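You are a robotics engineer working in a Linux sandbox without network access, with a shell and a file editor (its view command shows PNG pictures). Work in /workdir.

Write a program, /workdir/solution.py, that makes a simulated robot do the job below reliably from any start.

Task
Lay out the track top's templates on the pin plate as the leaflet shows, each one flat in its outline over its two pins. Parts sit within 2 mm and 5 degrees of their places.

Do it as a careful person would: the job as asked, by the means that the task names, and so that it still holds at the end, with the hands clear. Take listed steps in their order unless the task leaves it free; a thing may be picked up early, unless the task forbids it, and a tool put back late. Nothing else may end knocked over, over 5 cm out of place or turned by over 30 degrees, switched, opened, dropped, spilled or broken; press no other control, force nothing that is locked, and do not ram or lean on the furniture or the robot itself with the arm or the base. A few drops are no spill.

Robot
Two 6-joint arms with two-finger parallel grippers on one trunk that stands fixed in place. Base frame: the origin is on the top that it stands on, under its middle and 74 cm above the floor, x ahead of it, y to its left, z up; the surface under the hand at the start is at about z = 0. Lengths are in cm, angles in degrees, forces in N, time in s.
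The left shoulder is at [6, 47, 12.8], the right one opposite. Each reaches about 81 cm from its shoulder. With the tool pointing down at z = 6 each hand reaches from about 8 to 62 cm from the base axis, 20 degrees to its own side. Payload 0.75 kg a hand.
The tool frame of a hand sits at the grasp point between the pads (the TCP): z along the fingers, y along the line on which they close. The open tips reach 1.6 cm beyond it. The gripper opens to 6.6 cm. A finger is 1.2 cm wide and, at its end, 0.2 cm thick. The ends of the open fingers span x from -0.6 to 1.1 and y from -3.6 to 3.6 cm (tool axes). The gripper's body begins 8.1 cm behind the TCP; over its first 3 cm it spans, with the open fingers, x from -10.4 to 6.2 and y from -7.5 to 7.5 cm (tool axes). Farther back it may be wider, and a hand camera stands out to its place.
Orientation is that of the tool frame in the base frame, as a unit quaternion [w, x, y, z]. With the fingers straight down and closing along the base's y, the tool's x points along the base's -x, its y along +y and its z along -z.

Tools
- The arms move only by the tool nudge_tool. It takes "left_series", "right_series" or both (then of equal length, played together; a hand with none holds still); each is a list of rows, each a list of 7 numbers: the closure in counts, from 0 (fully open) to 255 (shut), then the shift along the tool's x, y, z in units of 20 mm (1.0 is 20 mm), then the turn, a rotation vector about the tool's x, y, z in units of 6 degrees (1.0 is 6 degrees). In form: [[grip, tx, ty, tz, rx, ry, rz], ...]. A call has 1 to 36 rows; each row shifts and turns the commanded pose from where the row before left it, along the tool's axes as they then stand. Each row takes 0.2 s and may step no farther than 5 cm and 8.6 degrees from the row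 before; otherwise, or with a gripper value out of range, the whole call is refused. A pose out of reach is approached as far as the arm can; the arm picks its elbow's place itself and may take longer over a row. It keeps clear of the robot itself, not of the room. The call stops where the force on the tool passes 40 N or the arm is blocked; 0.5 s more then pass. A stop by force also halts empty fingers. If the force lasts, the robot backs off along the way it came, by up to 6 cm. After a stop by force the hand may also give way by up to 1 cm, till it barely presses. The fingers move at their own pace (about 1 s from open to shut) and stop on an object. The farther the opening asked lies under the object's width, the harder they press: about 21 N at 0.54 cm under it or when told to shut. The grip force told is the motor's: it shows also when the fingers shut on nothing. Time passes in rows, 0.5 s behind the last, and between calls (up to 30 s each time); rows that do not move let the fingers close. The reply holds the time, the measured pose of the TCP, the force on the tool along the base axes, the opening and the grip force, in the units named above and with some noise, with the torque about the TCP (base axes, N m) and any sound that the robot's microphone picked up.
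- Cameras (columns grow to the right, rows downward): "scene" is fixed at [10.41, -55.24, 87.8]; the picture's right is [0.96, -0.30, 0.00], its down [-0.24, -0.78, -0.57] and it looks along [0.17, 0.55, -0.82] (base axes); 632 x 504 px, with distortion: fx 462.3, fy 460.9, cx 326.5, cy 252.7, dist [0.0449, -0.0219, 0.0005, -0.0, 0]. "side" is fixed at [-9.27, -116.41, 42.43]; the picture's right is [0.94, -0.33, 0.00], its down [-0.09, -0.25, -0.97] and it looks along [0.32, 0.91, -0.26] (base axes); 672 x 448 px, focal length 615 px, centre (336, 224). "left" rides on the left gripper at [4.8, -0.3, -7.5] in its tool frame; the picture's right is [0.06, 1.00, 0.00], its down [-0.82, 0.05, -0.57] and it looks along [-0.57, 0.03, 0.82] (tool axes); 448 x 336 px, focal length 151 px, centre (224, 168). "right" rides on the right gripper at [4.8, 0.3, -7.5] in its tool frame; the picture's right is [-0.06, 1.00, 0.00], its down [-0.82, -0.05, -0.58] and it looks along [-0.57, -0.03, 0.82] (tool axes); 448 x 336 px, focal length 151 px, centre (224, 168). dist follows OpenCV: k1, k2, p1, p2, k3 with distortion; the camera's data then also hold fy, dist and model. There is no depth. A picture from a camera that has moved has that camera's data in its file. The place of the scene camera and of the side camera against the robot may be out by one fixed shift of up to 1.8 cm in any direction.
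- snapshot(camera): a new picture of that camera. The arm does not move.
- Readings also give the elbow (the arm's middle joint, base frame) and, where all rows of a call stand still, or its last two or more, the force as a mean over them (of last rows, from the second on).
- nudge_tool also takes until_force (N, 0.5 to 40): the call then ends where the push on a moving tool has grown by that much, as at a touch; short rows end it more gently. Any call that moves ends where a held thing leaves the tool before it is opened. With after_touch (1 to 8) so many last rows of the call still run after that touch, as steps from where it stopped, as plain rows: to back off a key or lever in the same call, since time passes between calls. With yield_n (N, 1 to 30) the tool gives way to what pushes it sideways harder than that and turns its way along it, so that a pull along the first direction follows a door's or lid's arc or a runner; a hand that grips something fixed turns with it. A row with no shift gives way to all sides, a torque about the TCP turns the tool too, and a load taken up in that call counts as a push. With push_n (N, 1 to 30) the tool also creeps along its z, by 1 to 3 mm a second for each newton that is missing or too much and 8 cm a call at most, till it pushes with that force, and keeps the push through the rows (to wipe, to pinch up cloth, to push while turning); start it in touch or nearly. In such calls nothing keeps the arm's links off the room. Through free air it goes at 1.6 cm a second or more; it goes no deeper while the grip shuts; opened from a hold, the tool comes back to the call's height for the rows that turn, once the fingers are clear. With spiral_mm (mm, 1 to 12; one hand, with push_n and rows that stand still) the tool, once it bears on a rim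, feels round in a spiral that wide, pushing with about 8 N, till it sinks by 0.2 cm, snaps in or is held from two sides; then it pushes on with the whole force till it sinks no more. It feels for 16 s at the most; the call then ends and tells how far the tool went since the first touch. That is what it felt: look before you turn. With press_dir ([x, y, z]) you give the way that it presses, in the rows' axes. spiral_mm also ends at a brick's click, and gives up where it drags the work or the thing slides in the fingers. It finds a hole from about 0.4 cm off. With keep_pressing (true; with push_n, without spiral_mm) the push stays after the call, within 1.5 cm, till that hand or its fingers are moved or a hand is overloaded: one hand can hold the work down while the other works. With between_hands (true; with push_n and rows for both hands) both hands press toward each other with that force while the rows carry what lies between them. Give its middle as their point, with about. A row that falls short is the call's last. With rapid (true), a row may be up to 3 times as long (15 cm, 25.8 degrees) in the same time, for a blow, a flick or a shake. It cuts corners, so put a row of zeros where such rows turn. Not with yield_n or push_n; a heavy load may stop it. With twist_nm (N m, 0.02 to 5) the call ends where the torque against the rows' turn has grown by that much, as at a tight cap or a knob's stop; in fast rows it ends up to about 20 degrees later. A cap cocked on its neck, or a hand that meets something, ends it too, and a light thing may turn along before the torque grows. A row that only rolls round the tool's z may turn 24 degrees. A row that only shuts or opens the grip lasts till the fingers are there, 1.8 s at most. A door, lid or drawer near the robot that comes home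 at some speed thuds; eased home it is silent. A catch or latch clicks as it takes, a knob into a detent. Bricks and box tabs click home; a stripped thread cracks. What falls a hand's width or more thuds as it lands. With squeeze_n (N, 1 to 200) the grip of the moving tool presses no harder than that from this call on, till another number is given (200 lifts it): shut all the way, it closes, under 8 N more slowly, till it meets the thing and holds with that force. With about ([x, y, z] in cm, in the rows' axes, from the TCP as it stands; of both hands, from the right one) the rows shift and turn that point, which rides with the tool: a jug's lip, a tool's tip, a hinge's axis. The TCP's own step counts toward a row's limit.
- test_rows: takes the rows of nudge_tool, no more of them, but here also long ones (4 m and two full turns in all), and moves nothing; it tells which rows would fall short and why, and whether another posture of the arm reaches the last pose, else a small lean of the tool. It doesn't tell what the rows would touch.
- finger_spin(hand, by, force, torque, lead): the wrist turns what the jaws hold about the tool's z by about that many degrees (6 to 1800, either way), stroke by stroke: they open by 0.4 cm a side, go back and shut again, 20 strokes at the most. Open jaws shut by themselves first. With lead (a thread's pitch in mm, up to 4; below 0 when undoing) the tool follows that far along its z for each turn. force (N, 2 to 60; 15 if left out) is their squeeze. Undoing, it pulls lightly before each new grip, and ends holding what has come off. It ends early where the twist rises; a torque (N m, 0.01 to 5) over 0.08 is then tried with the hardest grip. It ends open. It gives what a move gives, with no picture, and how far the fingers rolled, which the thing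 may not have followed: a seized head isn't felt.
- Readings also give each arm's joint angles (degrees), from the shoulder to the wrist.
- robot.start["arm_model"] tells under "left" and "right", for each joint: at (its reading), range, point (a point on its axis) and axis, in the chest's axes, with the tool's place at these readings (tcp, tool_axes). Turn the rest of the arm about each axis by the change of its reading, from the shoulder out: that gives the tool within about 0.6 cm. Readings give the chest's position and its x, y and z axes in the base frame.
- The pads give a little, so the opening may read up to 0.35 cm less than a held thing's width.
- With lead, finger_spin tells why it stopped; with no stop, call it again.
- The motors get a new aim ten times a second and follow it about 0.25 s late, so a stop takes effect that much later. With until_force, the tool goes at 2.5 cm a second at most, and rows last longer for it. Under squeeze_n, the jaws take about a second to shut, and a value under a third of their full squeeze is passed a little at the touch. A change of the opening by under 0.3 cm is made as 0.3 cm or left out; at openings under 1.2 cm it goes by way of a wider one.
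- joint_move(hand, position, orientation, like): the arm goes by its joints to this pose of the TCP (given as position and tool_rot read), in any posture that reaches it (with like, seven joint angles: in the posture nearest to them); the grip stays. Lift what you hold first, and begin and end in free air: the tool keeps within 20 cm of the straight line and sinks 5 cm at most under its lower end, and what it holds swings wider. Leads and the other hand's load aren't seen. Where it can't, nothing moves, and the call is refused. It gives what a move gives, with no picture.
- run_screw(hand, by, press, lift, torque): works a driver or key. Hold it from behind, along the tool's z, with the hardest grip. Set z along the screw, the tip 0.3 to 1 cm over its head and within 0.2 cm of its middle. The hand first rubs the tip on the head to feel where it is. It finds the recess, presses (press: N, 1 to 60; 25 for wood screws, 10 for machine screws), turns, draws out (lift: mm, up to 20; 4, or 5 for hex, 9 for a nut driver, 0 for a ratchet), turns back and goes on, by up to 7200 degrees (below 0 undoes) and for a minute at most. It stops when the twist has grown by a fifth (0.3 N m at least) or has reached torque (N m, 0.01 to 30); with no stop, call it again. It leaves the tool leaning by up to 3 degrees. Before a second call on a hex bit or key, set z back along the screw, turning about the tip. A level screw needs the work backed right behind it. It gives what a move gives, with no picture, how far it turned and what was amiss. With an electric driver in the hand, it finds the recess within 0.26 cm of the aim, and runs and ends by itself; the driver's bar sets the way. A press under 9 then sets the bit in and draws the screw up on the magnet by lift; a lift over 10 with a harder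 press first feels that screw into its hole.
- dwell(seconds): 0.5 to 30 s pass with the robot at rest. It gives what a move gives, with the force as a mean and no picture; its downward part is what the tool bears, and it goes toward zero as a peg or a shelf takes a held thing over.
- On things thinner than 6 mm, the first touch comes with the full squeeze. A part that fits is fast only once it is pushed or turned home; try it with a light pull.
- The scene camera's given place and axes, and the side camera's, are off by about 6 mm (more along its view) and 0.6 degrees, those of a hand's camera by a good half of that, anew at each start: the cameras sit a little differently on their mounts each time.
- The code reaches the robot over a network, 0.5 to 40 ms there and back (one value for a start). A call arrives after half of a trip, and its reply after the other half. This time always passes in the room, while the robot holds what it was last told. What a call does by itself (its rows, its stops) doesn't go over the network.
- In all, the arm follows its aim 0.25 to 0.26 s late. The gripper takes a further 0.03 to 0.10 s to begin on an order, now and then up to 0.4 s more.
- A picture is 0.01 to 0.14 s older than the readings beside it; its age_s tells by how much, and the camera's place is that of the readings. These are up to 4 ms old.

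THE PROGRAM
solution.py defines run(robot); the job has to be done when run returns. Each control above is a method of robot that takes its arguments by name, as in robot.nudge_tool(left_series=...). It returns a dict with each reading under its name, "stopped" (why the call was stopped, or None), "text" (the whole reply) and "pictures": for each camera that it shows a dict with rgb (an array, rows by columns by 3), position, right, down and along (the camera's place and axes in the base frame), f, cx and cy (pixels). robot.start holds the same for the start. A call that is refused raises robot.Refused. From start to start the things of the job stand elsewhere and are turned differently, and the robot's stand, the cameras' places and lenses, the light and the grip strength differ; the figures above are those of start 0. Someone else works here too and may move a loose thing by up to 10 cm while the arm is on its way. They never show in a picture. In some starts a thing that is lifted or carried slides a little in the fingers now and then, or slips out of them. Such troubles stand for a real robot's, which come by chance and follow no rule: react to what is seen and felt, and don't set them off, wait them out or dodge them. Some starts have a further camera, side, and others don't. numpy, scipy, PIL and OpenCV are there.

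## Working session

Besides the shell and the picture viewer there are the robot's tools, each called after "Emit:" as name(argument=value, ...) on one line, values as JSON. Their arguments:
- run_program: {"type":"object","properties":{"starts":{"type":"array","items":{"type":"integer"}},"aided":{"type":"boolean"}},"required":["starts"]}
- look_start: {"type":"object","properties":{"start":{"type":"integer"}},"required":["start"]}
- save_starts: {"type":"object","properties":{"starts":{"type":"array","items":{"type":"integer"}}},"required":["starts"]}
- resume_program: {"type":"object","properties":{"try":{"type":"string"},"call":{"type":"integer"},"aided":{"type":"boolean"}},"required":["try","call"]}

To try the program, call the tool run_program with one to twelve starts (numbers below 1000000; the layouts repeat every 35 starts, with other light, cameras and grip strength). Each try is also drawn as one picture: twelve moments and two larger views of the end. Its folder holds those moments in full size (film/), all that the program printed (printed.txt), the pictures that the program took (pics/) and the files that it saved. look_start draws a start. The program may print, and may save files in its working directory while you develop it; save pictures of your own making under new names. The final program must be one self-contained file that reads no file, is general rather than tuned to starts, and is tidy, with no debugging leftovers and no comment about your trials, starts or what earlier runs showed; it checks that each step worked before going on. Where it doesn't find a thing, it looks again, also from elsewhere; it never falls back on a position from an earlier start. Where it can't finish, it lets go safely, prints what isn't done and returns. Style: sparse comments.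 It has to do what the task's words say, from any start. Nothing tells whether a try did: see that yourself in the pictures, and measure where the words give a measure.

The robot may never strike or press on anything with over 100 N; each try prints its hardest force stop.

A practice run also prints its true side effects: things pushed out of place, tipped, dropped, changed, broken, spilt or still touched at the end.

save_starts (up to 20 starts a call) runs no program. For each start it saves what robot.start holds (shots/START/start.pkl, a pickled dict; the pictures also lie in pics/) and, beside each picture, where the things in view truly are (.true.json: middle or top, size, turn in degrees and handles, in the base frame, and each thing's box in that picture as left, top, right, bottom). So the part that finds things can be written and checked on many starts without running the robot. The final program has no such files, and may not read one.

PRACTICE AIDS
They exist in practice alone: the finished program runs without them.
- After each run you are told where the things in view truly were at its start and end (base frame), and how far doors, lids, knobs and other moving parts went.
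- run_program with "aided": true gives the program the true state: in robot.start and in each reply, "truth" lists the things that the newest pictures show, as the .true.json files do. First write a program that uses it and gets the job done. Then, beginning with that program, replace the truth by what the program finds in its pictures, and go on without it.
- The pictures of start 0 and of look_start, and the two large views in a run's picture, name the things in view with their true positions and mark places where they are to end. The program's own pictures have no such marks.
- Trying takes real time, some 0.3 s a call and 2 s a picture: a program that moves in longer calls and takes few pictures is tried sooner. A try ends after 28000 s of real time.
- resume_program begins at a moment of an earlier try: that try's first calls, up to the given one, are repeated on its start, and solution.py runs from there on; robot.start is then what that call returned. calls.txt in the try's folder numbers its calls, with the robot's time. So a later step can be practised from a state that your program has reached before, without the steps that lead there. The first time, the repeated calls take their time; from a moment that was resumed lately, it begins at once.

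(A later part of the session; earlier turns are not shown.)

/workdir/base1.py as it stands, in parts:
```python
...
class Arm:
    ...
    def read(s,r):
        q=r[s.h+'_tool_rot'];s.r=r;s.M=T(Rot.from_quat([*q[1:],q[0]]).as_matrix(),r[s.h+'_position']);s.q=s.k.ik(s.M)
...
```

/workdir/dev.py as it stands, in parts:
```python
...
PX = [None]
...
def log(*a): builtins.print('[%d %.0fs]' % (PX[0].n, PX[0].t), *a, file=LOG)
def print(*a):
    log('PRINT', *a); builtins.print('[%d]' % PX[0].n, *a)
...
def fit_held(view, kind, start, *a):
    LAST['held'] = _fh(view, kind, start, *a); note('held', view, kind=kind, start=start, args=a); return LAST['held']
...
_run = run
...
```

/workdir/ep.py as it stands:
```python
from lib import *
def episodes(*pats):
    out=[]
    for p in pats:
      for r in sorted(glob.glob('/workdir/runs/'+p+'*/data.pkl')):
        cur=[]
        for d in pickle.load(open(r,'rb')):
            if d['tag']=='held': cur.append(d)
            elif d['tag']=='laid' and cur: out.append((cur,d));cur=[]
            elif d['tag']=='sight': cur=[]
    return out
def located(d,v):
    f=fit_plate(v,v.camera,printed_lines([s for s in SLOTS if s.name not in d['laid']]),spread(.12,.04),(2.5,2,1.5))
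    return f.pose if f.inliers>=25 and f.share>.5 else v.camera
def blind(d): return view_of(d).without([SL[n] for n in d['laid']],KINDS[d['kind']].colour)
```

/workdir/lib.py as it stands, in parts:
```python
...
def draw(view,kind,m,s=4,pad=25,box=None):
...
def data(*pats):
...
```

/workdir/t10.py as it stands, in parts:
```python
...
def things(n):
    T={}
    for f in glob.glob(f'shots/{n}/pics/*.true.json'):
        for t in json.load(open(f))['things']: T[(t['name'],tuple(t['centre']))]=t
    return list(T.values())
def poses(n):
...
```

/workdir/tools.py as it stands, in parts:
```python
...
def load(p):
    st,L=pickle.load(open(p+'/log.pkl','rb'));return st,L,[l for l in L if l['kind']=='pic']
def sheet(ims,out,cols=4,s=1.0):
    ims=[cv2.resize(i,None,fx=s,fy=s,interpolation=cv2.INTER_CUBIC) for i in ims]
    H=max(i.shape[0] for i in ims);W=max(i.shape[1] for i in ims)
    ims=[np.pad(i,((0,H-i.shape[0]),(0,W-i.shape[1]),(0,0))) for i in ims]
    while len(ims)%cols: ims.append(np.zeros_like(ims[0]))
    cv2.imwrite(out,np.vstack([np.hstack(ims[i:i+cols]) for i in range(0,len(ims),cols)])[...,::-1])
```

Emit:
run_program(starts=[48,68,64,67,51,50], aided=true)

```text
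start 48: the program crashed; ended at 431 s after 416 calls; force stops 0; side effects: none; picture: runs/011_start48/film.png
truly, at the start (base frame, cm): back template middle [27.4, 24.0, 1.9], turned -84.0 degrees; left front template middle [18.9, -26.1, 1.5], turned 1.0 degrees; right front template middle [27.3, 32.3, 1.9], turned 97.0 degrees; sleeve template middle [46.8, 15.9, 1.9], turned -86.0 degrees; sleeve template middle [22.2, -36.1, 1.9], turned -90.0 degrees; left hood template middle [36.3, -20.4, 1.9], turned 29.0 degrees; right hood template middle [39.8, 40.6, 1.7], turned -28.0 degrees; pocket template middle [42.6, 27.8, 1.9], turned -35.0 degrees; pocket template middle [42.8, -35.7, 1.9], turned -57.0 degrees; collar template middle [53.4, -30.3, 1.4], turned -180.0 degrees; hem band template middle [48.9, -8.1, 1.9], turned 15.0 degrees; pin plate middle [31.0, 0.5, 1.9], turned -90.0 degrees; lay plan board middle [36.2, 0.5, 0.5], turned -90.0 degrees; lay plan leaflet middle [63.7, 0.5, 13.3], turned -90.0 degrees
truly, at the end (base frame, cm): back template middle [34.8, 6.6, 3.1], turned -90.0 degrees; left front template middle [34.8, 12.7, 3.1], turned -90.0 degrees; right front template middle [34.8, 0.5, 3.1], turned -90.0 degrees; sleeve template middle [34.9, -4.8, 3.1], turned -90.0 degrees; sleeve template middle [34.8, -10.1, 3.1], turned 90.0 degrees; left hood template middle [26.5, 12.2, 3.1], turned -90.0 degrees; right hood template middle [26.5, 7.3, 3.1], turned -90.0 degrees; pocket template middle [27.7, 2.5, 3.1], turned -90.0 degrees; pocket template middle [27.6, -1.5, 3.1], turned -90.0 degrees; collar template middle [27.9, -8.7, 3.1], turned 180.0 degrees; hem band template middle [24.1, -1.2, 3.1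], turned 180.0 degrees; pin plate middle [31.0, 0.5, 1.9], turned -90.0 degrees; lay plan board middle [36.2, 0.5, 0.5], turned -90.0 degrees; lay plan leaflet middle [63.7, 0.5, 13.3], turned -90.0 degrees
d
Traceback (most recent call last):
  File "solution.py", line 1251, in run
    try: _run(PX[0])
         ~~~~^^^^^^^
  File "solution.py", line 1169, in run
    job.work()
    ~~~~~~~~^^
  File "solution.py", line 1149, in work
    self.inspect()
    ~~~~~~~~~~~~^^
  File "solution.py", line 1138, in inspect
    if not self.confirm(slot):
           ~~~~~~~~~~~~^^^^^^
  File "solution.py", line 933, in confirm
    if self.is_laid(self.locate(self.arm.look()), slot):
                    ~~~~~~~~~~~^^^^^^^^^^^^^^^^^
  File "solution.py", line 911, in locate
    fit = fit_plate(view, view.camera, printed_lines(self.open_slots()), spread(.12, .04), (2.5, 2, 1.5))
  File "solution.py", line 352, in fit_plate
    fit = fit_pose(view, lambda m, reach: line_marks(view, m, lines, reach), inv(camera), np.eye(4), prior, reaches)
  File "solution.py", line 332, in fit_pose
    points, pixels, normals, sigma, sought = marks(m, reach)
                                             ~~~~~^^^^^^^^^^
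  File "solution.py", line 352, in <lambda>
    fit = fit_pose(view, lambda m, reach: line_marks(view, m, lines, reach), inv(camera), np.eye(4), prior, reaches)
                                          ~~~~~~~~~~^^^^^^^^^^^^^^^^^^^^^^^
  File "solution.py", line 256, in line_marks
    pixels, normal, offsets, profiles, ok = view.across(view.lines, m, points, directions, reach + 1)
                                            ~~~~~~~~~~~^^^^^^^^^^^^^^^^^^^^^^^^^^^^^^^^^^^^^^^^^^^^^^
  File "solution.py", line 239, in across
    profiles = sum(sample(image, grid + k * tangent[:, None]) for k in (-.7, 0, .7)) / 3
               ~~~^^^^^^^^^^^^^^^^^^^^^^^^^^^^^^^^^^^^^^^^^^^^^^^^^^^^^^^^^^^^^^^^^^
  File "solution.py", line 239, in <genexpr>
    profiles = sum(sample(image, grid + k * tangent[:, None]) for k in (-.7, 0, .7)) / 3
                   ~~~~~~^^^^^^^^^^^^^^^^^^^^^^^^^^^^^^^^^^^^
  File "solution.py", line 168, in sample
    return cv2.remap(image, pixels[..., 0], pixels[..., 1], method, borderMode=cv2.BORDER_REPLICATE)
           ~~~~~~~~~^^^^^^^^^^^^^^^^^^^^^^^^^^^^^^^^^^^^^^^^^^^^^^^^^^^^^^^^^^^^^^^^^^^^^^^^^^^^^^^^
cv2.error: OpenCV(4.12.0) /io/opencv/modules/imgproc/src/imgwarp.cpp:1703: error: (-215:Assertion failed) !_map1.empty() in function 'remap'

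start 68: the program crashed; ended at 410 s after 380 calls; force stops 0; side effects: none; picture: runs/011_start68/film.png
truly, at the start (base frame, cm): back template middle [28.9, 22.3, 1.9], turned 81.0 degrees; left front template middle [14.6, -9.6, 1.0], turned -38.0 degrees; right front template middle [7.9, 19.9, 1.0], turned 6.0 degrees; sleeve template middle [41.0, 22.7, 1.9], turned -98.0 degrees; sleeve template middle [23.8, -35.1, 1.9], turned -94.0 degrees; left hood template middle [45.6, -13.2, 1.9], turned 158.0 degrees; right hood template middle [34.9, 33.1, 1.9], turned 113.0 degrees; pocket template middle [52.7, 29.1, 1.8], turned 25.0 degrees; pocket template middle [41.9, -39.2, 1.7], turned -178.0 degrees; collar template middle [33.4, -26.7, 1.9], turned -124.0 degrees; hem band template middle [51.4, 8.7, 1.9], turned -179.0 degrees; pin plate middle [31.0, 0.5, 1.9], turned -90.0 degrees; lay plan board middle [36.2, 0.5, 0.5], turned -90.0 degrees; lay plan leaflet middle [63.7, 0.5, 13.3], turned -90.0 degrees
truly, at the end (base frame, cm): back template middle [34.8, 6.6, 3.1], turned -90.0 degrees; left front template middle [34.8, 12.7, 3.1], turned -90.0 degrees; right front template middle [34.8, 0.5, 3.1], turned -90.0 degrees; sleeve template middle [34.8, -4.8, 3.1], turned -90.0 degrees; sleeve template middle [34.8, -10.1, 3.1], turned 90.0 degrees; left hood template middle [26.5, 12.2, 3.1], turned -90.0 degrees; right hood template middle [26.5, 7.2, 3.1], turned -90.0 degrees; pocket template middle [27.7, 2.5, 3.1], turned -91.0 degrees; pocket template middle [27.6, -1.5, 3.1], turned -90.0 degrees; collar template middle [28.0, -8.8, 3.1], turned 180.0 degrees; hem band template middle [24.0, -1.2, 3.1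], turned -180.0 degrees; pin plate middle [31.0, 0.5, 1.9], turned -90.0 degrees; lay plan board middle [36.2, 0.5, 0.5], turned -90.0 degrees; lay plan leaflet middle [63.7, 0.5, 13.3], turned -90.0 degrees
Traceback (most recent call last):
  File "solution.py", line 1251, in run
    try: _run(PX[0])
         ~~~~^^^^^^^
  File "solution.py", line 1169, in run
    job.work()
    ~~~~~~~~^^
  File "solution.py", line 1149, in work
    self.inspect()
    ~~~~~~~~~~~~^^
  File "solution.py", line 1138, in inspect
    if not self.confirm(slot):
           ~~~~~~~~~~~~^^^^^^
  File "solution.py", line 933, in confirm
    if self.is_laid(self.locate(self.arm.look()), slot):
                    ~~~~~~~~~~~^^^^^^^^^^^^^^^^^
  File "solution.py", line 911, in locate
    fit = fit_plate(view, view.camera, printed_lines(self.open_slots()), spread(.12, .04), (2.5, 2, 1.5))
  File "solution.py", line 352, in fit_plate
    fit = fit_pose(view, lambda m, reach: line_marks(view, m, lines, reach), inv(camera), np.eye(4), prior, reaches)
  File "solution.py", line 332, in fit_pose
    points, pixels, normals, sigma, sought = marks(m, reach)
                                             ~~~~~^^^^^^^^^^
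  File "solution.py", line 352, in <lambda>
    fit = fit_pose(view, lambda m, reach: line_marks(view, m, lines, reach), inv(camera), np.eye(4), prior, reaches)
                                          ~~~~~~~~~~^^^^^^^^^^^^^^^^^^^^^^^
  File "solution.py", line 256, in line_marks
    pixels, normal, offsets, profiles, ok = view.across(view.lines, m, points, directions, reach + 1)
                                            ~~~~~~~~~~~^^^^^^^^^^^^^^^^^^^^^^^^^^^^^^^^^^^^^^^^^^^^^^
  File "solution.py", line 239, in across
    profiles = sum(sample(image, grid + k * tangent[:, None]) for k in (-.7, 0, .7)) / 3
               ~~~^^^^^^^^^^^^^^^^^^^^^^^^^^^^^^^^^^^^^^^^^^^^^^^^^^^^^^^^^^^^^^^^^^
  File "solution.py", line 239, in <genexpr>
    profiles = sum(sample(image, grid + k * tangent[:, None]) for k in (-.7, 0, .7)) / 3
                   ~~~~~~^^^^^^^^^^^^^^^^^^^^^^^^^^^^^^^^^^^^
  File "solution.py", line 168, in sample
    return cv2.remap(image, pixels[..., 0], pixels[..., 1], method, borderMode=cv2.BORDER_REPLICATE)
           ~~~~~~~~~^^^^^^^^^^^^^^^^^^^^^^^^^^^^^^^^^^^^^^^^^^^^^^^^^^^^^^^^^^^^^^^^^^^^^^^^^^^^^^^^
cv2.error: OpenCV(4.12.0) /io/opencv/modules/imgproc/src/imgwarp.cpp:1703: error: (-215:Assertion failed) !_map1.empty() in function 'remap'

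start 64: the program crashed; ended at 449 s after 410 calls; force stops 0; side effects: none; picture: runs/011_start64/film.png
truly, at the start (base frame, cm): back template middle [21.1, 23.0, 1.9], turned 162.0 degrees; left front template middle [27.2, -20.7, 1.9], turned -95.0 degrees; right front template middle [25.7, 33.8, 1.9], turned -86.0 degrees; sleeve template middle [46.8, 12.2, 1.9], turned 94.0 degrees; sleeve template middle [30.6, -32.9, 1.9], turned -12.0 degrees; left hood template middle [41.5, -20.4, 1.9], turned -122.0 degrees; right hood template middle [39.1, 36.4, 1.9], turned -172.0 degrees; pocket template middle [53.5, 37.6, 1.5], turned 174.0 degrees; pocket template middle [49.1, -32.2, 1.9], turned -97.0 degrees; collar template middle [41.8, -38.2, 1.9], turned 14.0 degrees; hem band template middle [48.0, 1.0, 1.9], turned 134.0 degrees; pin plate middle [31.0, 0.5, 1.9], turned -90.0 degrees; lay plan board middle [36.2, 0.5, 0.5], turned -90.0 degrees; lay plan leaflet middle [63.7, 0.5, 13.3], turned -90.0 degrees
truly, at the end (base frame, cm): back template middle [34.8, 6.6, 3.1], turned -90.0 degrees; left front template middle [34.8, 12.7, 3.1], turned -90.0 degrees; right front template middle [34.9, 0.4, 3.1], turned -90.0 degrees; sleeve template middle [34.9, -4.8, 3.1], turned -90.0 degrees; sleeve template middle [34.8, -10.1, 3.1], turned 90.0 degrees; left hood template middle [26.4, 12.2, 3.1], turned -90.0 degrees; right hood template middle [26.5, 7.2, 3.1], turned -90.0 degrees; pocket template middle [27.7, 2.4, 3.1], turned -90.0 degrees; pocket template middle [27.6, -1.6, 3.1], turned -90.0 degrees; collar template middle [28.0, -8.7, 3.1], turned -180.0 degrees; hem band template middle [24.0, -1.2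, 3.1], turned 180.0 degrees; pin plate middle [31.0, 0.5, 1.9], turned -90.0 degrees; lay plan board middle [36.2, 0.5, 0.5], turned -90.0 degrees; lay plan leaflet middle [63.7, 0.5, 13.3], turned -90.0 degrees
d
Traceback (most recent call last):
  File "solution.py", line 1251, in run
    try: _run(PX[0])
         ~~~~^^^^^^^
  File "solution.py", line 1169, in run
    job.work()
    ~~~~~~~~^^
  File "solution.py", line 1149, in work
    self.inspect()
    ~~~~~~~~~~~~^^
  File "solution.py", line 1138, in inspect
    if not self.confirm(slot):
           ~~~~~~~~~~~~^^^^^^
  File "solution.py", line 933, in confirm
    if self.is_laid(self.locate(self.arm.look()), slot):
                    ~~~~~~~~~~~^^^^^^^^^^^^^^^^^
  File "solution.py", line 911, in locate
    fit = fit_plate(view, view.camera, printed_lines(self.open_slots()), spread(.12, .04), (2.5, 2, 1.5))
  File "solution.py", line 352, in fit_plate
    fit = fit_pose(view, lambda m, reach: line_marks(view, m, lines, reach), inv(camera), np.eye(4), prior, reaches)
  File "solution.py", line 332, in fit_pose
    points, pixels, normals, sigma, sought = marks(m, reach)
                                             ~~~~~^^^^^^^^^^
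  File "solution.py", line 352, in <lambda>
    fit = fit_pose(view, lambda m, reach: line_marks(view, m, lines, reach), inv(camera), np.eye(4), prior, reaches)
                                          ~~~~~~~~~~^^^^^^^^^^^^^^^^^^^^^^^
  File "solution.py", line 256, in line_marks
    pixels, normal, offsets, profiles, ok = view.across(view.lines, m, points, directions, reach + 1)
                                            ~~~~~~~~~~~^^^^^^^^^^^^^^^^^^^^^^^^^^^^^^^^^^^^^^^^^^^^^^
  File "solution.py", line 239, in across
    profiles = sum(sample(image, grid + k * tangent[:, None]) for k in (-.7, 0, .7)) / 3
               ~~~^^^^^^^^^^^^^^^^^^^^^^^^^^^^^^^^^^^^^^^^^^^^^^^^^^^^^^^^^^^^^^^^^^
  File "solution.py", line 239, in <genexpr>
    profiles = sum(sample(image, grid + k * tangent[:, None]) for k in (-.7, 0, .7)) / 3
                   ~~~~~~^^^^^^^^^^^^^^^^^^^^^^^^^^^^^^^^^^^^
  File "solution.py", line 168, in sample
    return cv2.remap(image, pixels[..., 0], pixels[..., 1], method, borderMode=cv2.BORDER_REPLICATE)
           ~~~~~~~~~^^^^^^^^^^^^^^^^^^^^^^^^^^^^^^^^^^^^^^^^^^^^^^^^^^^^^^^^^^^^^^^^^^^^^^^^^^^^^^^^
cv2.error: OpenCV(4.12.0) /io/opencv/modules/imgproc/src/imgwarp.cpp:1703: error: (-215:Assertion failed) !_map1.empty() in function 'remap'

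start 67: the program ran to its end; ended at 732 s after 742 calls; force stops 0; side effects: none; picture: runs/011_start67/film.png
truly, at the start (base frame, cm): back template middle [21.8, 29.0, 1.9], turned -14.0 degrees; left front template middle [27.2, -15.7, 1.9], turned -95.0 degrees; right front template middle [25.6, 41.2, 1.9], turned -85.0 degrees; sleeve template middle [39.0, 27.0, 1.9], turned -125.0 degrees; sleeve template middle [23.0, -26.7, 1.9], turned -144.0 degrees; left hood template middle [46.2, -12.9, 1.9], turned -131.0 degrees; right hood template middle [41.1, 39.8, 1.9], turned 35.0 degrees; pocket template middle [50.8, 35.8, 1.9], turned -128.0 degrees; pocket template middle [43.6, -26.1, 1.9], turned -127.0 degrees; collar template middle [53.1, -25.9, 1.7], turned -37.0 degrees; hem band template middle [43.6, -2.1, 1.9], turned 178.0 degrees; pin plate middle [31.0, 5.5, 1.9], turned -90.0 degrees; lay plan board middle [36.2, 5.5, 0.5], turned -90.0 degrees; lay plan leaflet middle [63.7, 5.5, 13.3], turned -90.0 degrees
truly, at the end (base frame, cm): back template middle [34.9, 11.6, 3.1], turned -90.0 degrees; left front template middle [34.8, 17.7, 3.1], turned -90.0 degrees; right front template middle [34.9, 5.4, 3.1], turned -90.0 degrees; sleeve template middle [34.9, 0.2, 3.1], turned -90.0 degrees; sleeve template middle [34.8, -5.1, 3.1], turned 90.0 degrees; left hood template middle [26.5, 17.2, 3.1], turned -91.0 degrees; right hood template middle [26.5, 12.2, 3.1], turned -90.0 degrees; pocket template middle [17.5, 5.3, 1.0], turned 0.0 degrees; pocket template middle [27.6, 3.4, 3.1], turned -90.0 degrees; collar template middle [53.1, -25.9, 1.7], turned -37.0 degrees; hem band template middle [43.6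, -2.1, 1.9], turned 178.0 degrees; ribbon reel middle [36.7, -66.0, 1.0], turned -75.0 degrees; pin plate middle [31.0, 5.5, 1.9], turned -90.0 degrees; lay plan board middle [36.2, 5.5, 0.5], turned -90.0 degrees
[356] the pocket is not seen in the fingers
[384] the pocket is not seen in the fingers
[412] the pocket is not seen in the fingers
[440] the pocket is not seen in the fingers
[468] the pocket is not seen in the fingers
[500] the pocket is not seen in the fingers
[528] the pocket is not seen in the fingers
[560] the pocket is not seen in the fingers
[588] the pocket is not seen in the fingers
[616] the pocket is not seen in the fingers
[644] the pocket is not seen in the fingers
[672] the pocket is not seen in the fingers
[704] the pocket is not seen in the fingers
[730] the pocket is not seen in the fingers
[742] Not laid: first pocket, hem band, collar

start 51: the program crashed; ended at 456 s after 455 calls; force stops 0; side effects: none; picture: runs/011_start51/film.png
truly, at the start (base frame, cm): back template middle [27.0, 25.8, 1.9], turned 102.0 degrees; left front template middle [27.2, -20.7, 1.9], turned -95.0 degrees; right front template middle [23.3, 38.5, 1.9], turned 63.0 degrees; sleeve template middle [41.0, 22.7, 1.9], turned -98.0 degrees; sleeve template middle [20.8, -33.4, 1.9], turned 16.0 degrees; left hood template middle [46.1, -12.2, 1.9], turned 60.0 degrees; right hood template middle [40.6, 36.4, 1.9], turned -162.0 degrees; pocket template middle [53.3, 25.5, 1.6], turned 175.0 degrees; pocket template middle [45.8, -37.2, 1.9], turned 115.0 degrees; collar template middle [45.7, -24.7, 1.9], turned -161.0 degrees; hem band template middle [49.0, 5.3, 1.9], turned 8.0 degrees; pin plate middle [31.0, 0.5, 1.9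], turned -90.0 degrees; lay plan board middle [36.2, 0.5, 0.5], turned -90.0 degrees; lay plan leaflet middle [63.7, 0.5, 13.3], turned -90.0 degrees
truly, at the end (base frame, cm): back template middle [34.8, 6.6, 3.1], turned -90.0 degrees; left front template middle [34.8, 12.7, 3.1], turned -90.0 degrees; right front template middle [34.9, 0.5, 3.1], turned -90.0 degrees; sleeve template middle [34.8, -4.8, 3.1], turned -90.0 degrees; sleeve template middle [34.8, -10.1, 3.1], turned 90.0 degrees; left hood template middle [26.5, 12.2, 3.1], turned -90.0 degrees; right hood template middle [26.4, 7.3, 3.1], turned -90.0 degrees; pocket template middle [27.6, 2.5, 3.1], turned -89.0 degrees; pocket template middle [27.7, -1.5, 3.1], turned -89.0 degrees; collar template middle [28.0, -8.7, 3.1], turned 180.0 degrees; hem band template middle [24.1, -1.3, 3.1], turned 0.0 degrees; pin plate middle [31.0, 0.5, 1.9], turned -90.0 degrees; lay plan board middle [36.2, 0.5, 0.5], turned -90.0 degrees; lay plan leaflet middle [63.7, 0.5, 13.3], turned -90.0 degrees
Traceback (most recent call last):
  File "solution.py", line 1251, in run
    try: _run(PX[0])
         ~~~~^^^^^^^
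  File "solution.py", line 1169, in run
    job.work()
    ~~~~~~~~^^
  File "solution.py", line 1149, in work
    self.inspect()
    ~~~~~~~~~~~~^^
  File "solution.py", line 1138, in inspect
    if not self.confirm(slot):
           ~~~~~~~~~~~~^^^^^^
  File "solution.py", line 933, in confirm
    if self.is_laid(self.locate(self.arm.look()), slot):
                    ~~~~~~~~~~~^^^^^^^^^^^^^^^^^
  File "solution.py", line 911, in locate
    fit = fit_plate(view, view.camera, printed_lines(self.open_slots()), spread(.12, .04), (2.5, 2, 1.5))
  File "solution.py", line 352, in fit_plate
    fit = fit_pose(view, lambda m, reach: line_marks(view, m, lines, reach), inv(camera), np.eye(4), prior, reaches)
  File "solution.py", line 332, in fit_pose
    points, pixels, normals, sigma, sought = marks(m, reach)
                                             ~~~~~^^^^^^^^^^
  File "solution.py", line 352, in <lambda>
    fit = fit_pose(view, lambda m, reach: line_marks(view, m, lines, reach), inv(camera), np.eye(4), prior, reaches)
                                          ~~~~~~~~~~^^^^^^^^^^^^^^^^^^^^^^^
  File "solution.py", line 256, in line_marks
    pixels, normal, offsets, profiles, ok = view.across(view.lines, m, points, directions, reach + 1)
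                                            ~~~~~~~~~~~^^^^^^^^^^^^^^^^^^^^^^^^^^^^^^^^^^^^^^^^^^^^^^
  File "solution.py", line 239, in across
    profiles = sum(sample(image, grid + k * tangent[:, None]) for k in (-.7, 0, .7)) / 3
               ~~~^^^^^^^^^^^^^^^^^^^^^^^^^^^^^^^^^^^^^^^^^^^^^^^^^^^^^^^^^^^^^^^^^^
  File "solution.py", line 239, in <genexpr>
    profiles = sum(sample(image, grid + k * tangent[:, None]) for k in (-.7, 0, .7)) / 3
                   ~~~~~~^^^^^^^^^^^^^^^^^^^^^^^^^^^^^^^^^^^^
  File "solution.py", line 168, in sample
    return cv2.remap(image, pixels[..., 0], pixels[..., 1], method, borderMode=cv2.BORDER_REPLICATE)
           ~~~~~~~~~^^^^^^^^^^^^^^^^^^^^^^^^^^^^^^^^^^^^^^^^^^^^^^^^^^^^^^^^^^^^^^^^^^^^^^^^^^^^^^^^
cv2.error: OpenCV(4.12.0) /io/opencv/modules/imgproc/src/imgwarp.cpp:1703: error: (-215:Assertion failed) !_map1.empty() in function 'remap'

start 50: the program crashed; ended at 471 s after 433 calls; force stops 0; side effects: none; picture: runs/011_start50/film.png
truly, at the start (base frame, cm): back template middle [23.9, 24.1, 1.9], turned -135.0 degrees; left front template middle [24.4, -39.7, 1.7], turned 71.0 degrees; right front template middle [19.7, 36.9, 1.8], turned -31.0 degrees; sleeve template middle [36.5, 22.1, 1.9], turned -13.0 degrees; sleeve template middle [23.3, -29.8, 1.9], turned -122.0 degrees; left hood template middle [47.3, -14.8, 1.9], turned 81.0 degrees; right hood template middle [34.8, 40.6, 1.7], turned 31.0 degrees; pocket template middle [49.1, 40.4, 1.6], turned -173.0 degrees; pocket template middle [33.8, -39.2, 1.7], turned 88.0 degrees; collar template middle [43.9, -24.8, 1.9], turned 28.0 degrees; hem band template middle [43.9, -1.2, 1.9], turned -3.0 degrees; pin plate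 middle [31.0, 0.5, 1.9], turned -90.0 degrees; lay plan board middle [36.2, 0.5, 0.5], turned -90.0 degrees; lay plan leaflet middle [64.5, 12.6, 13.3], turned -91.0 degrees
truly, at the end (base frame, cm): back template middle [34.8, 6.6, 3.1], turned -90.0 degrees; left front template middle [34.8, 12.7, 3.1], turned -90.0 degrees; right front template middle [34.9, 0.5, 3.1], turned -90.0 degrees; sleeve template middle [34.8, -4.8, 3.1], turned -90.0 degrees; sleeve template middle [34.8, -10.0, 3.1], turned 90.0 degrees; left hood template middle [26.5, 12.2, 3.1], turned -90.0 degrees; right hood template middle [26.4, 7.3, 3.1], turned -90.0 degrees; pocket template middle [27.7, 2.5, 3.1], turned -91.0 degrees; pocket template middle [27.7, -1.5, 3.1], turned -90.0 degrees; collar template middle [28.0, -8.7, 3.1], turned 180.0 degrees; hem band template middle [24.0, -1.2, 3.1], turned 0.0 degrees; pin plate middle [31.0, 0.5, 1.9], turned -90.0 degrees; lay plan board middle [36.2, 0.5, 0.5], turned -90.0 degrees; lay plan leaflet middle [64.5, 12.6, 13.3], turned -91.0 degrees
Traceback (most recent call last):
  File "solution.py", line 1251, in run
    try: _run(PX[0])
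         ~~~~^^^^^^^
  File "solution.py", line 1169, in run
    job.work()
    ~~~~~~~~^^
  File "solution.py", line 1149, in work
    self.inspect()
    ~~~~~~~~~~~~^^
  File "solution.py", line 1138, in inspect
    if not self.confirm(slot):
           ~~~~~~~~~~~~^^^^^^
  File "solution.py", line 933, in confirm
    if self.is_laid(self.locate(self.arm.look()), slot):
                    ~~~~~~~~~~~^^^^^^^^^^^^^^^^^
  File "solution.py", line 911, in locate
    fit = fit_plate(view, view.camera, printed_lines(self.open_slots()), spread(.12, .04), (2.5, 2, 1.5))
  File "solution.py", line 352, in fit_plate
    fit = fit_pose(view, lambda m, reach: line_marks(view, m, lines, reach), inv(camera), np.eye(4), prior, reaches)
  File "solution.py", line 332, in fit_pose
    points, pixels, normals, sigma, sought = marks(m, reach)
                                             ~~~~~^^^^^^^^^^
  File "solution.py", line 352, in <lambda>
    fit = fit_pose(view, lambda m, reach: line_marks(view, m, lines, reach), inv(camera), np.eye(4), prior, reaches)
                                          ~~~~~~~~~~^^^^^^^^^^^^^^^^^^^^^^^
  File "solution.py", line 256, in line_marks
    pixels, normal, offsets, profiles, ok = view.across(view.lines, m, points, directions, reach + 1)
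                                            ~~~~~~~~~~~^^^^^^^^^^^^^^^^^^^^^^^^^^^^^^^^^^^^^^^^^^^^^^
  File "solution.py", line 239, in across
    profiles = sum(sample(image, grid + k * tangent[:, None]) for k in (-.7, 0, .7)) / 3
               ~~~^^^^^^^^^^^^^^^^^^^^^^^^^^^^^^^^^^^^^^^^^^^^^^^^^^^^^^^^^^^^^^^^^^
  File "solution.py", line 239, in <genexpr>
    profiles = sum(sample(image, grid + k * tangent[:, None]) for k in (-.7, 0, .7)) / 3
                   ~~~~~~^^^^^^^^^^^^^^^^^^^^^^^^^^^^^^^^^^^^
  File "solution.py", line 168, in sample
    return cv2.remap(image, pixels[..., 0], pixels[..., 1], method, borderMode=cv2.BORDER_REPLICATE)
           ~~~~~~~~~^^^^^^^^^^^^^^^^^^^^^^^^^^^^^^^^^^^^^^^^^^^^^^^^^^^^^^^^^^^^^^^^^^^^^^^^^^^^^^^^
cv2.error: OpenCV(4.12.0) /io/opencv/modules/imgproc/src/imgwarp.cpp:1703: error: (-215:Assertion failed) !_map1.empty() in function 'remap'
```

```bash
cd /workdir; python3 - <<'E'
s=open('dev.py').read()
s=s.replace("    try: _run(PX[0])\n","    try: _run(PX[0])\n    except Exception as e: log(traceback.format_exc()); print('CRASH', repr(e)[:200])\n")
open('dev.py','w').write(s)
E
python3 rep.py 011 | grep -v "not seen"; grep -A12 "plan pocket" runs/011_start67/log.txt | sed -n 10,32p | cut -c1-170
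cat > t13.py <<'E'
from ep import *
D=[d for d in data('011_start67') if d['tag']=='held' and d['kind']=='pocket']
ims=[]
for d in [D[0]]+D[-8:-1:2]:
    v=blind(d);sc,f=fit_held(v,d['kind'],d['start'],*d['args']);print(d['call'],sc,f.inliers,f.share)
    ims.append(np.clip(v.rgb*170,0,255).astype(np.uint8)[90:230,150:300].repeat(2,0).repeat(2,1));ims.append(draw(v,'pocket',f.pose,s=3,pad=12))
    ims.append((np.dstack([v.masks['orange'],v.dark,v.coloured])*200)[90:230,150:300].repeat(2,0).repeat(2,1))
sheet(ims,'v/a.png',6,1)
E
python3 t13.py; python3 - <<'E'
from t10 import *
for n in range(35):
    P=poses(n)[0]
    o={t['name']:(np.round(np.array(t['centre'])-(P[0],P[1],0),0).tolist(),t['size']) for t in things(n) if 'template' not in t['name'] and 'lay plan' not in t['name'] and 'pin plate' not in t['name']}
    if o: print(n,o)
E
```

```text
== 011_start48 loose 11 [' [-1.  1.]'] relays 2 aims 59
    [84 112s]   aim 3.7 miss 0.19 slid 0.62 0.3 fit 73 0.96 0.90 [ 0.03 -0.   -0.62] [0.  0.3 0.1]
    [218 259s] PRINT the left hood has moved
    MOVED [223 267s] plan left hood [-17.04   0.8   -0.11] yaw -86.3 tilt 0.3 80 -> 0.19 l [-14.34, -5.33, -0.14]
    [314 357s]   aim 3.7 miss 0.28 slid 0.39 0.2 fit 23 0.88 0.70 [-0.01  0.01 -0.39] [0.  0.1 0.2]
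    RETRY [383 414s]   aim 2.2 at [0.1  0.03 2.2 ] [-0.2 -0.1  0.2] miss 0.11 slid 0.03 0.1 fit 47 0.89 0.72
    RETRY [395 421s]   aim 2.2 at [-0.01 -0.13  2.18] [ 0.   0.  -0.2] miss 0.14 slid 0.03 0.0 fit 46 0.92 0.7
== 011_start50 loose 11 [' [11.  13.5]'] relays 3 aims 63
    RETRY [196 218s]   aim 2.2 at [ 0.01 -0.    2.64] [-0.6  0.1 -0.1] miss 0.01 slid 0.01 0.0 fit 71 0.96 0.8
== 011_start51 loose 11 [' [-1.  1.]'] relays 3 aims 73
    RETRY [77 103s]   aim 2.2 at [-0.08  0.01  2.16] [0.2 0.1 0.1] miss 0.08 slid 0.03 0.1 fit 87 0.82 0.76
    [119 154s]   aim 3.7 miss 0.07 slid 0.28 4.3 fit 56 0.90 0.79 [ 0.09 -0.02 -0.27] [ 0.2 -4.3  0.1]
    MOVED [179 196s] plan sleeve [15.2  18.98  1.05] yaw -12.3 tilt 0.3 122 -> 1.00 left g [10.04, 22.23, 1.01]
== 011_start64 loose 12 [' [-1.  1.]'] relays 2 aims 58
    [102 131s] PRINT the left front has moved
    MOVED [107 139s] plan left front [  0.1  -26.43   0.85] yaw -9.9 tilt 0.6 103 -> 1.73  [-3.46, -21.65, 0.87]
    [153 191s]   aim 2.9 miss 0.37 slid 0.15 5.3 fit 62 0.90 0.81
    RETRY [155 192s]   aim 2.2 at [-0.17  0.1   2.12] [ 0.3  0.2 -0.2] miss 0.20 slid 0.00 0.1 fit 62 0.93 0.8
    [236 273s]   aim 2.2 miss 0.10 slid 0.46 2.2 fit 51 0.96 0.86 [-0.01  0.03 -0.46] [-0.3  2.1 -0.1]
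== 011_start67 loose 11 [' [-1.  1.]'] relays 16 aims 98
    RETRY [224 258s]   aim 2.2 at [-0.04 -0.03  2.53] [-0.4  0.   0. ] miss 0.05 slid 0.02 0.0 fit 48 0.96 0.8
    RETRY [242 267s]   aim 2.2 at [ 0.04 -0.09  2.33] [-0.3 -0.2  0.1] miss 0.10 slid 0.04 0.1 fit 48 0.94 0.8
    [350 388s]   aim 3.7 miss 0.19 slid 0.50 0.5 fit 29 0.88 0.62 [ 0.05  0.01 -0.5 ] [-0.3  0.1 -0.4]
    [354 390s]   aim 1.5 miss 0.11 slid 0.01 0.0 fit 13 0.59 0.42
    [498 514s]   aim 1.1 miss 0.11 slid 0.02 0.0 fit 13 0.62 0.48
    [556 564s]   aim 1.1 miss 0.14 slid 0.35 0.3 fit 12 0.60 0.46 [-0.08  0.02 -0.34] [-0.   0.1 -0.3]
    [742 732s] PRINT Not laid: first pocket, hem band, collar
== 011_start68 loose 11 [' [-1.  1.]'] relays 2 aims 52
    [363 400s]   meas slid 0.46 3.0 fit 46 0.94 0.79 [-0.13  0.08  0.44] [-0.2  3.  -0.4]
[331 356s] seated [-0.07 -0.06  0.05] F [1.2, 2.7, 3.3]
[335 360s] is_laid second pocket True [ 0.01 -0.06 -0.05] [-0.4 -0.2  0.2] 80 0.99 r 0.85 0.62
[335 360s] plan pocket [19.86 30.17  0.92] yaw -37.5 tilt 4.0 45 -> 0.01 left gyaw 180 lean 0 first pocket
[346 378s] picked width 1.10 [0.13 0.11 0.14]
[347 378s]   meas slid 0.11 0.2 fit 34 0.89 0.71
[350 388s]   aim 3.7 at [0.02 0.18 3.05] [-0.3  0.4 -0.3] miss 0.19 slid 0.50 0.5 fit 29 0.88 0.62 [ 0.05  0.01 -0.5 ] [-0.3  0.1 -0.4]
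[352 389s]   aim 2.2 at [-0.02  0.05  2.41] [-0.2 -0.1 -0.1] miss 0.06 slid 0.01 0.0 fit 27 0.84 0.62
[354 390s]   aim 1.5 at [-0.03  0.1   1.34] [ 0.2  0.1 -0.1] miss 0.11 slid 0.01 0.0 fit 13 0.59 0.42
[356 391s] PRINT the pocket is not seen in the fingers
[356 391s] RECOVER left 1.1 [-3.61  1.99  5.78] yaw 0.6 tilt 0.5
[365 402s] plan pocket [-13.5   0.    0. ] yaw 90.0 tilt 0.0 inf -> 0.00 left gyaw 180 lean 0 first pocket
[375 409s] picked width 1.10 [ 0.03 -0.    0.07]
[376 409s]   meas slid 0.12 0.7 fit 34 0.92 0.71
[378 412s]   aim 3.7 at [-0.07  0.13  3.72] [-0.1  0.1 -0.3] miss 0.15 slid 0.14 0.4 fit 27 0.93 0.70
[380 413s]   aim 2.2 at [-0.03  0.12  2.11] [ 0.1  0.3 -0.1] miss 0.12 slid 0.02 0.0 fit 24 0.83 0.62
[382 414s]   aim 1.5 at [-0.02  0.08  1.45] [-0.1  0.4 -1. ] miss 0.10 slid 0.05 0.9 fit 14 0.82 0.64
[384 415s] PRINT the pocket is not seen in the fingers
[384 415s] RECOVER left 1.1 [-3.5   1.99  5.29] yaw 1.2 tilt 0.5
[393 426s] plan pocket [-13.5   0.    0. ] yaw 90.0 tilt 0.0 inf -> 0.00 left gyaw 180 lean 0 first pocket
[403 433s] picked width 1.10 [0.03 0.06 0.06]
[404 433s]   meas slid 0.17 0.5 fit 35 0.95 0.74
[406 437s]   aim 3.7 at [0.11 0.22 3.55] [ 0.   0.1 -0.1] miss 0.25 slid 0.05 0.1 fit 28 0.97 0.74
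[408 438s]   aim 2.2 at [0.03 0.04 2.16] [ 0.   0.  -0.3] miss 0.05 slid 0.04 0.0 fit 24 0.89 0.66
317 0.6761129207383278 26 0.8666666666666667
698 0.5947796320068464 20 0.7407407407407407
702 0.5761863613451429 13 0.7222222222222222
724 0.7025983909545553 33 0.9166666666666666
728 0.6327351485148515 25 0.8333333333333334
```

View /workdir/v/a.png

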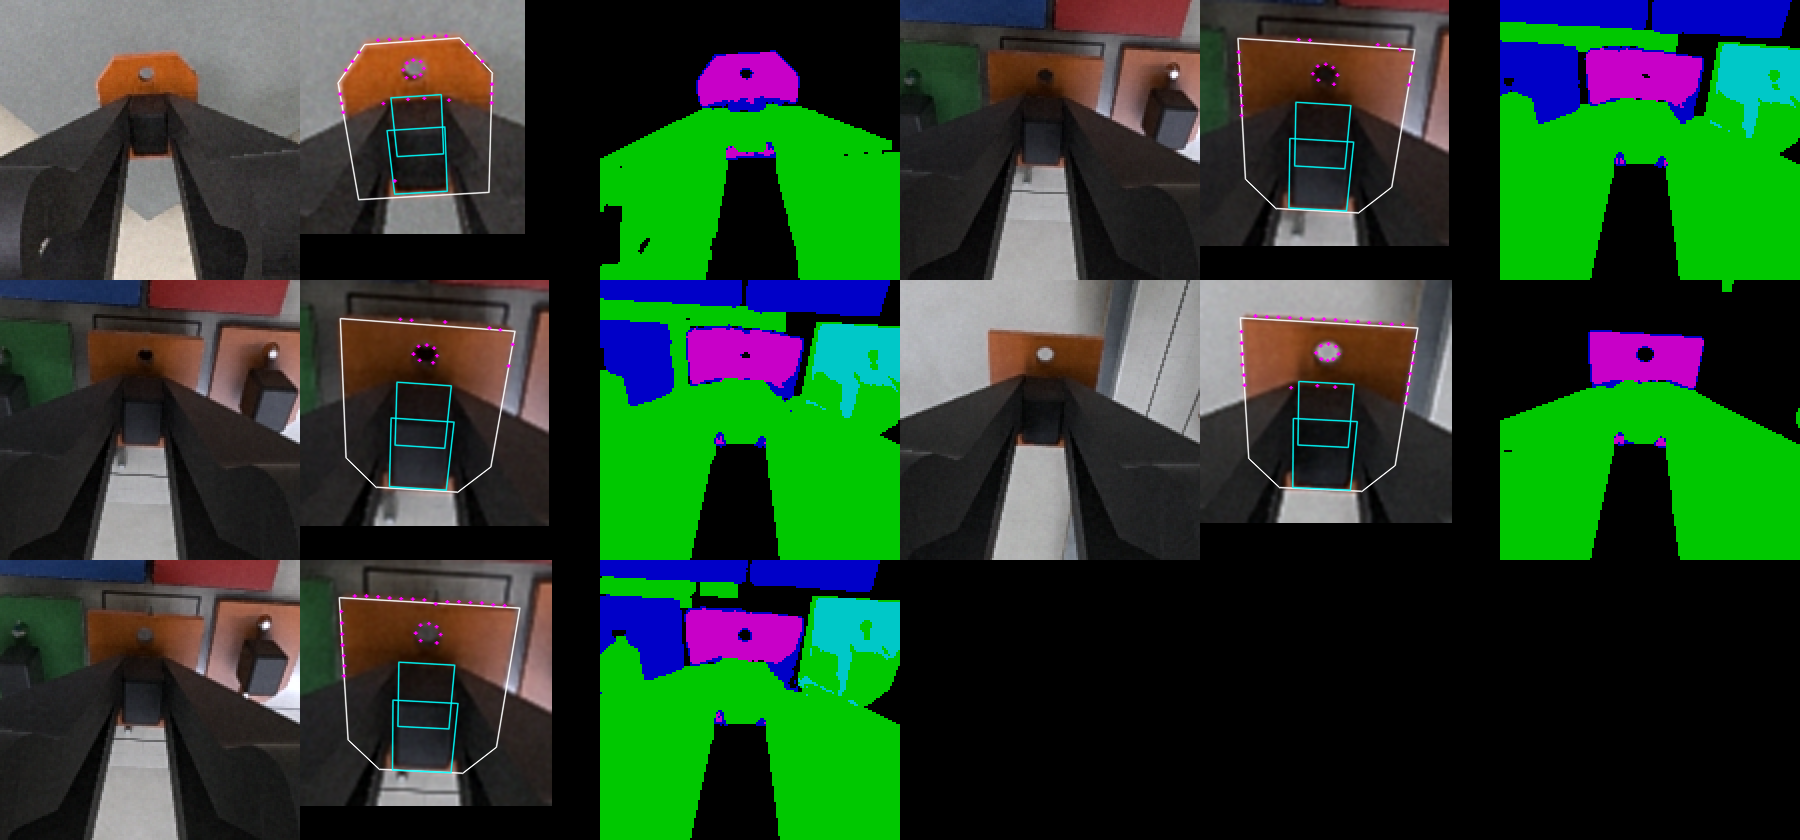

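```bash
cd /workdir; grep -B7 -A7 "^\[383 " runs/011_start48/log.txt | cut -c1-130;  grep -B5 -A6 "^\[155 " runs/011_start64/log.txt | cut -c1-130; grep -B5 -A3 "^\[224 " runs/011_start67/log.txt | cut -c1-130; grep -h seated runs/011*/log.txt | awk '{print}' | sed 's/.*seated//' | head -30 | paste - - | cut -c1-120
cat > t14.py <<'E'
import pickle,numpy as np,sys
np.set_printoptions(precision=2,suppress=True)
for r,a,b in(('011_start48',372,394),('011_start64',146,153),('011_start67',216,222),('011_start51',68,75)):
    R=pickle.load(open('runs/'+r+'/rec.pkl','rb'))
    for i in range(a,b):
        n,k,x=R[i]
        if n=='nudge_tool':
            s=list(k)[0].split('_')[0];print(r,i,np.array(x[s+'_position']),np.array(x[s+'_force']),x[s+'_gripper_width'])
E
python3 t14.py
```

```text
[366 404s] picked width 1.09 [-0.08  0.06  0.06]
[367 404s]   meas slid 0.07 0.4 fit 49 0.92 0.74
[369 407s]   aim 3.7 at [ 0.15 -0.03  3.58] [-0.2 -0.5  0.1] miss 0.15 slid 0.11 0.8 fit 41 0.79 0.63
[371 408s]   aim 2.2 at [-0.02  0.08  2.14] [-0.   0.   0.1] miss 0.09 slid 0.01 0.0 fit 47 0.90 0.73
[373 409s]   aim 1.6 at [0.02 0.06 1.43] [ 0.   0.1 -0. ] miss 0.06 slid 0.01 0.1 fit 34 0.85 0.73
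[375 410s]   aim 1.1 at [0.02 0.02 1.27] [-0.   0.1  0.2] miss 0.03 slid 0.03 0.1 fit 37 0.95 0.81
[381 414s]   aim 2.8 at [0.21 0.01 2.47] [-0.8 -2.  -0. ] miss 0.22 slid 0.04 1.2 fit 45 0.85 0.70
[383 414s]   aim 2.2 at [0.1  0.03 2.2 ] [-0.2 -0.1  0.2] miss 0.11 slid 0.03 0.1 fit 47 0.89 0.72
[385 415s]   aim 1.6 at [ 0.17 -0.    1.67] [-0.2 -0.2  0.2] miss 0.17 slid 0.02 0.0 fit 34 0.81 0.68
[387 416s]   aim 1.1 at [-0.08 -0.04  1.17] [ 0.1  0.2 -0.1] miss 0.09 slid 0.03 0.1 fit 34 0.85 0.72
[393 420s]   aim 3.3 at [ 0.2  -0.03  3.44] [-0.7 -3.  -0. ] miss 0.21 slid 0.32 1.8 fit 42 0.84 0.67 [-0.    0.    0.32] [ 0.  -1
[395 421s]   aim 2.2 at [-0.01 -0.13  2.18] [ 0.   0.  -0.2] miss 0.14 slid 0.03 0.0 fit 46 0.92 0.73
[397 422s]   aim 1.6 at [ 0.05 -0.18  1.55] [ 0.1 -0.1  0. ] miss 0.19 slid 0.02 0.0 fit 30 0.79 0.68
[399 422s]   aim 1.1 at [-0.1  -0.06  0.94] [-0.1 -0.1 -0.4] miss 0.13 slid 0.20 0.5 fit 31 0.82 0.72
[401 423s]   aim 1.1 at [-0.1  -0.04  0.94] [-0.1 -0.2 -0.4] miss 0.12 slid 0.01 0.1 fit 29 0.76 0.68
[141 185s]   aim 2.2 at [-0.    0.21  2.23] [ 0.2 -0.2 -0.4] miss 0.24 slid 0.02 0.1 fit 59 0.87 0.78
[143 186s]   aim 1.6 at [-0.08  0.13  1.32] [ 0.2  0.2 -0.1] miss 0.16 slid 0.02 0.1 fit 59 0.88 0.79
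[145 186s]   aim 1.1 at [-0.07  0.15  0.95] [ 0.5  0.5 -0.1] miss 0.17 slid 0.02 0.1 fit 59 0.88 0.79
[147 187s]   aim 1.1 at [-0.03 -0.03  0.87] [0.2 0.3 0.5] miss 0.06 slid 0.02 0.1 fit 59 0.88 0.79
[153 191s]   aim 2.9 at [ 0.18 -0.22  2.91] [0.6 4.7 1.4] miss 0.37 slid 0.15 5.3 fit 62 0.90 0.81
[155 192s]   aim 2.2 at [-0.17  0.1   2.12] [ 0.3  0.2 -0.2] miss 0.20 slid 0.00 0.1 fit 62 0.93 0.84
[157 193s]   aim 1.6 at [ 0.05 -0.11  2.02] [-0.6 -0.6 -0.2] miss 0.13 slid 0.04 0.1 fit 61 0.92 0.84
[159 194s]   aim 1.1 at [-0.02  0.05  0.63] [ 0.6  0.2 -0. ] miss 0.06 slid 0.02 0.1 fit 65 0.96 0.87
[161 195s] seated [ 0.01 -0.04  0.06] F [-0.9, 0.3, 14.8]
[165 199s] is_laid left front True [-0.01 -0.01 -0.11] [ 0.1  1.4 -0. ] 134 0.98 r 0.91 0.40
[165 199s] plan sleeve [ -0.43 -33.49   0.96] yaw 77.8 tilt 0.4 121 -> 0.00 right gyaw 0 lean 0 outer sleeve
[176 214s] picked width 1.10 [0.04 0.05 0.07]
[210 250s]   aim 1.1 at [-0.05  0.08  0.97] [0.1 0.2 0.2] miss 0.10 slid 0.02 0.0 fit 49 0.98 0.88
[212 251s]   aim 1.1 at [-0.09  0.06  0.92] [-0.   0.2  0.1] miss 0.11 slid 0.02 0.0 fit 47 0.94 0.85
[214 252s]   aim 1.1 at [-0.21  0.13  0.92] [ 0.4  0.4 -0. ] miss 0.25 slid 0.01 0.0 fit 49 0.98 0.89
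[216 253s]   aim 1.1 at [-0.04  0.08  0.98] [ 0.3 -0.1  0. ] miss 0.09 slid 0.01 0.1 fit 49 0.98 0.88
[222 257s]   aim 3.2 at [ 0.18 -0.3   3.17] [-0.6 -0.7  0.1] miss 0.35 slid 0.06 0.8 fit 47 0.94 0.84
[224 258s]   aim 2.2 at [-0.04 -0.03  2.53] [-0.4  0.   0. ] miss 0.05 slid 0.02 0.0 fit 48 0.96 0.85
[226 259s]   aim 1.6 at [-0.05  0.14  1.31] [0.1 0.  0.2] miss 0.16 slid 0.01 0.0 fit 48 0.96 0.86
[228 260s]   aim 1.1 at [-0.01  0.11  0.84] [0.4 0.  0.1] miss 0.11 slid 0.03 0.0 fit 49 0.98 0.89
[230 261s]   aim 1.1 at [-0.09  0.09  0.75] [ 0.4  0.2 -0.1] miss 0.13 slid 0.04 0.0 fit 46 0.92 0.83
 [ 0.07 -0.03  0.06] F [0.2, -1.7, 4.2]	 [-0.04  0.04  0.04] F [4.2, -6.2, 0.7]
 [ 0.09 -0.09  0.07] F [0.0, 0.2, 5.7]	 [0.1  0.13 0.07] F [0.5, -2.3, 3.7]
 [-0.11 -0.16  0.15] F [-0.4, 0.9, 1.9]	 [ 0.04 -0.02  0.03] F [1.1, -1.3, 12.9]
 [ 0.07 -0.05  0.06] F [-0.6, -0.9, 6.1]	 [ 0.06 -0.02  0.14] F [0.4, -2.4, 9.0]
 [0.07 0.04 0.16] F [0.4, -0.2, 9.6]	 [ 0.03 -0.03  0.  ] F [0.4, 1.1, 10.5]
 [ 0.03 -0.02  0.12] F [1.3, 1.6, 9.1]	 [-0.02 -0.05  0.04] F [0.6, 0.7, 1.8]
 [ 0.01 -0.03 -0.06] F [-2.3, -0.3, 8.1]	 [ 0.01 -0.01  0.01] F [0.3, 1.1, 6.9]
 [-0.05 -0.09  0.11] F [-0.3, -1.0, 3.6]	 [0.   0.04 0.03] F [0.6, -3.8, 5.7]
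 [-0.12 -0.13  0.1 ] F [-0.3, 0.7, 2.8]	 [ 0.   -0.1  -0.04] F [-0.6, -0.3, 7.0]
 [-0.03  0.13  0.11] F [0.2, 0.6, 6.4]	 [-0.02 -0.08 -0.05] F [-0.1, -0.8, 6.4]
 [0.1  0.04 0.06] F [0.7, 0.7, 5.7]	 [0.04 0.03 0.13] F [0.4, 2.6, 9.0]
 [-0.01  0.12  0.06] F [0.6, -0.8, 2.3]	 [ 0.06 -0.03  0.09] F [0.7, 0.2, 6.3]
 [0.1  0.02 0.05] F [-0.8, -1.8, 2.3]	 [0.   0.05 0.04] F [-0.8, 2.1, 2.5]
 [0.   0.05 0.01] F [-0.6, 0.3, 8.8]	 [-0.05 -0.01  0.05] F [-0.7, 0.2, 9.1]
 [ 0.11 -0.1   0.11] F [-1.9, 4.8, 21.0]	 [ 0.06 -0.04  0.09] F [-1.1, 0.9, 14.3]
011_start48 372 [27.88 -8.76  5.7 ] [1.2 0.2 1.8] 1.09
011_start48 374 [27.89 -8.75  5.54] [-0.6  0.2 10.3] 1.09
011_start48 376 [27.93 -8.69  4.74] [1.2 3.7 3.4] 1.09
011_start48 377 [27.98 -8.73  4.61] [-1.  -0.1 16.1] 1.09
011_start48 378 [27.98 -8.73  4.6 ] [-2.6 -1.  21.5] 1.09
011_start48 379 [28.01 -8.69  4.59] [-3.5 -3.8 25. ] 1.09
011_start48 380 [27.87 -8.61  6.77] [-0.4 -0.5 -3.7] 1.09
011_start48 382 [27.89 -8.66  6.5 ] [-3.8 -5.4 -0.4] 1.09
011_start48 384 [27.92 -8.58  5.97] [0.8 1.3 3.3] 1.09
011_start48 386 [27.98 -8.83  5.49] [0.9 2.3 9.5] 1.09
011_start48 388 [27.99 -8.87  5.34] [-1.1 -1.  20.2] 1.09
011_start48 389 [28.   -8.85  5.33] [-1.7 -2.2 23.6] 1.09
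011_start48 390 [28.04 -8.8   5.3 ] [-3.4 -3.7 28.3] 1.09
011_start48 391 [28.05 -8.71  5.11] [ 1.7  7.1 11. ] 1.09
011_start48 392 [27.95 -8.59  7.43] [-0.6 -0.5 -2.3] 1.09
011_start64 146 [34.62 12.72  5.29] [-0.1  0.7  0.3] 1.09
011_start64 148 [34.7  12.59  5.19] [0.4 1.5 8.9] 1.1
011_start64 149 [34.76 12.62  5.06] [0.4 1.9 9.5] 1.1
011_start64 150 [34.78 12.58  4.8 ] [-3.4  5.7 18.9] 1.1
011_start64 151 [34.79 12.58  4.78] [-3.7  6.5 22.9] 1.1
011_start64 152 [34.9  12.5   7.19] [-0.5  0.4 -3.1] 1.1
011_start67 217 [26.69 12.13  5.06] [-0.5  0.  11.1] 1.1
011_start67 218 [26.7  12.11  5.04] [-2.2  3.  18.2] 1.1
011_start67 219 [26.73 12.04  5.05] [-1.9  3.9 23.4] 1.1
011_start67 220 [26.77 11.99  5.03] [-3.7  5.7 29.6] 1.1
011_start67 221 [26.74 12.02  7.45] [ 0.7 -0.1 -2.8] 1.1
011_start51 68 [35.3   7.03  5.25] [-1.9  1.4 -1.3] 1.08
011_start51 70 [35.4   6.76  5.23] [-0.3 -2.1  1.8] 1.08
011_start51 71 [35.42  6.74  5.12] [-2.1  4.2  8. ] 1.08
011_start51 72 [35.43  6.74  5.12] [-1.4  2.1 12. ] 1.08
011_start51 73 [35.44  6.72  5.12] [-1.   2.6 19.5] 1.08
011_start51 74 [35.45  6.75  7.34] [ 0.1  0.3 -3.1] 1.08
```

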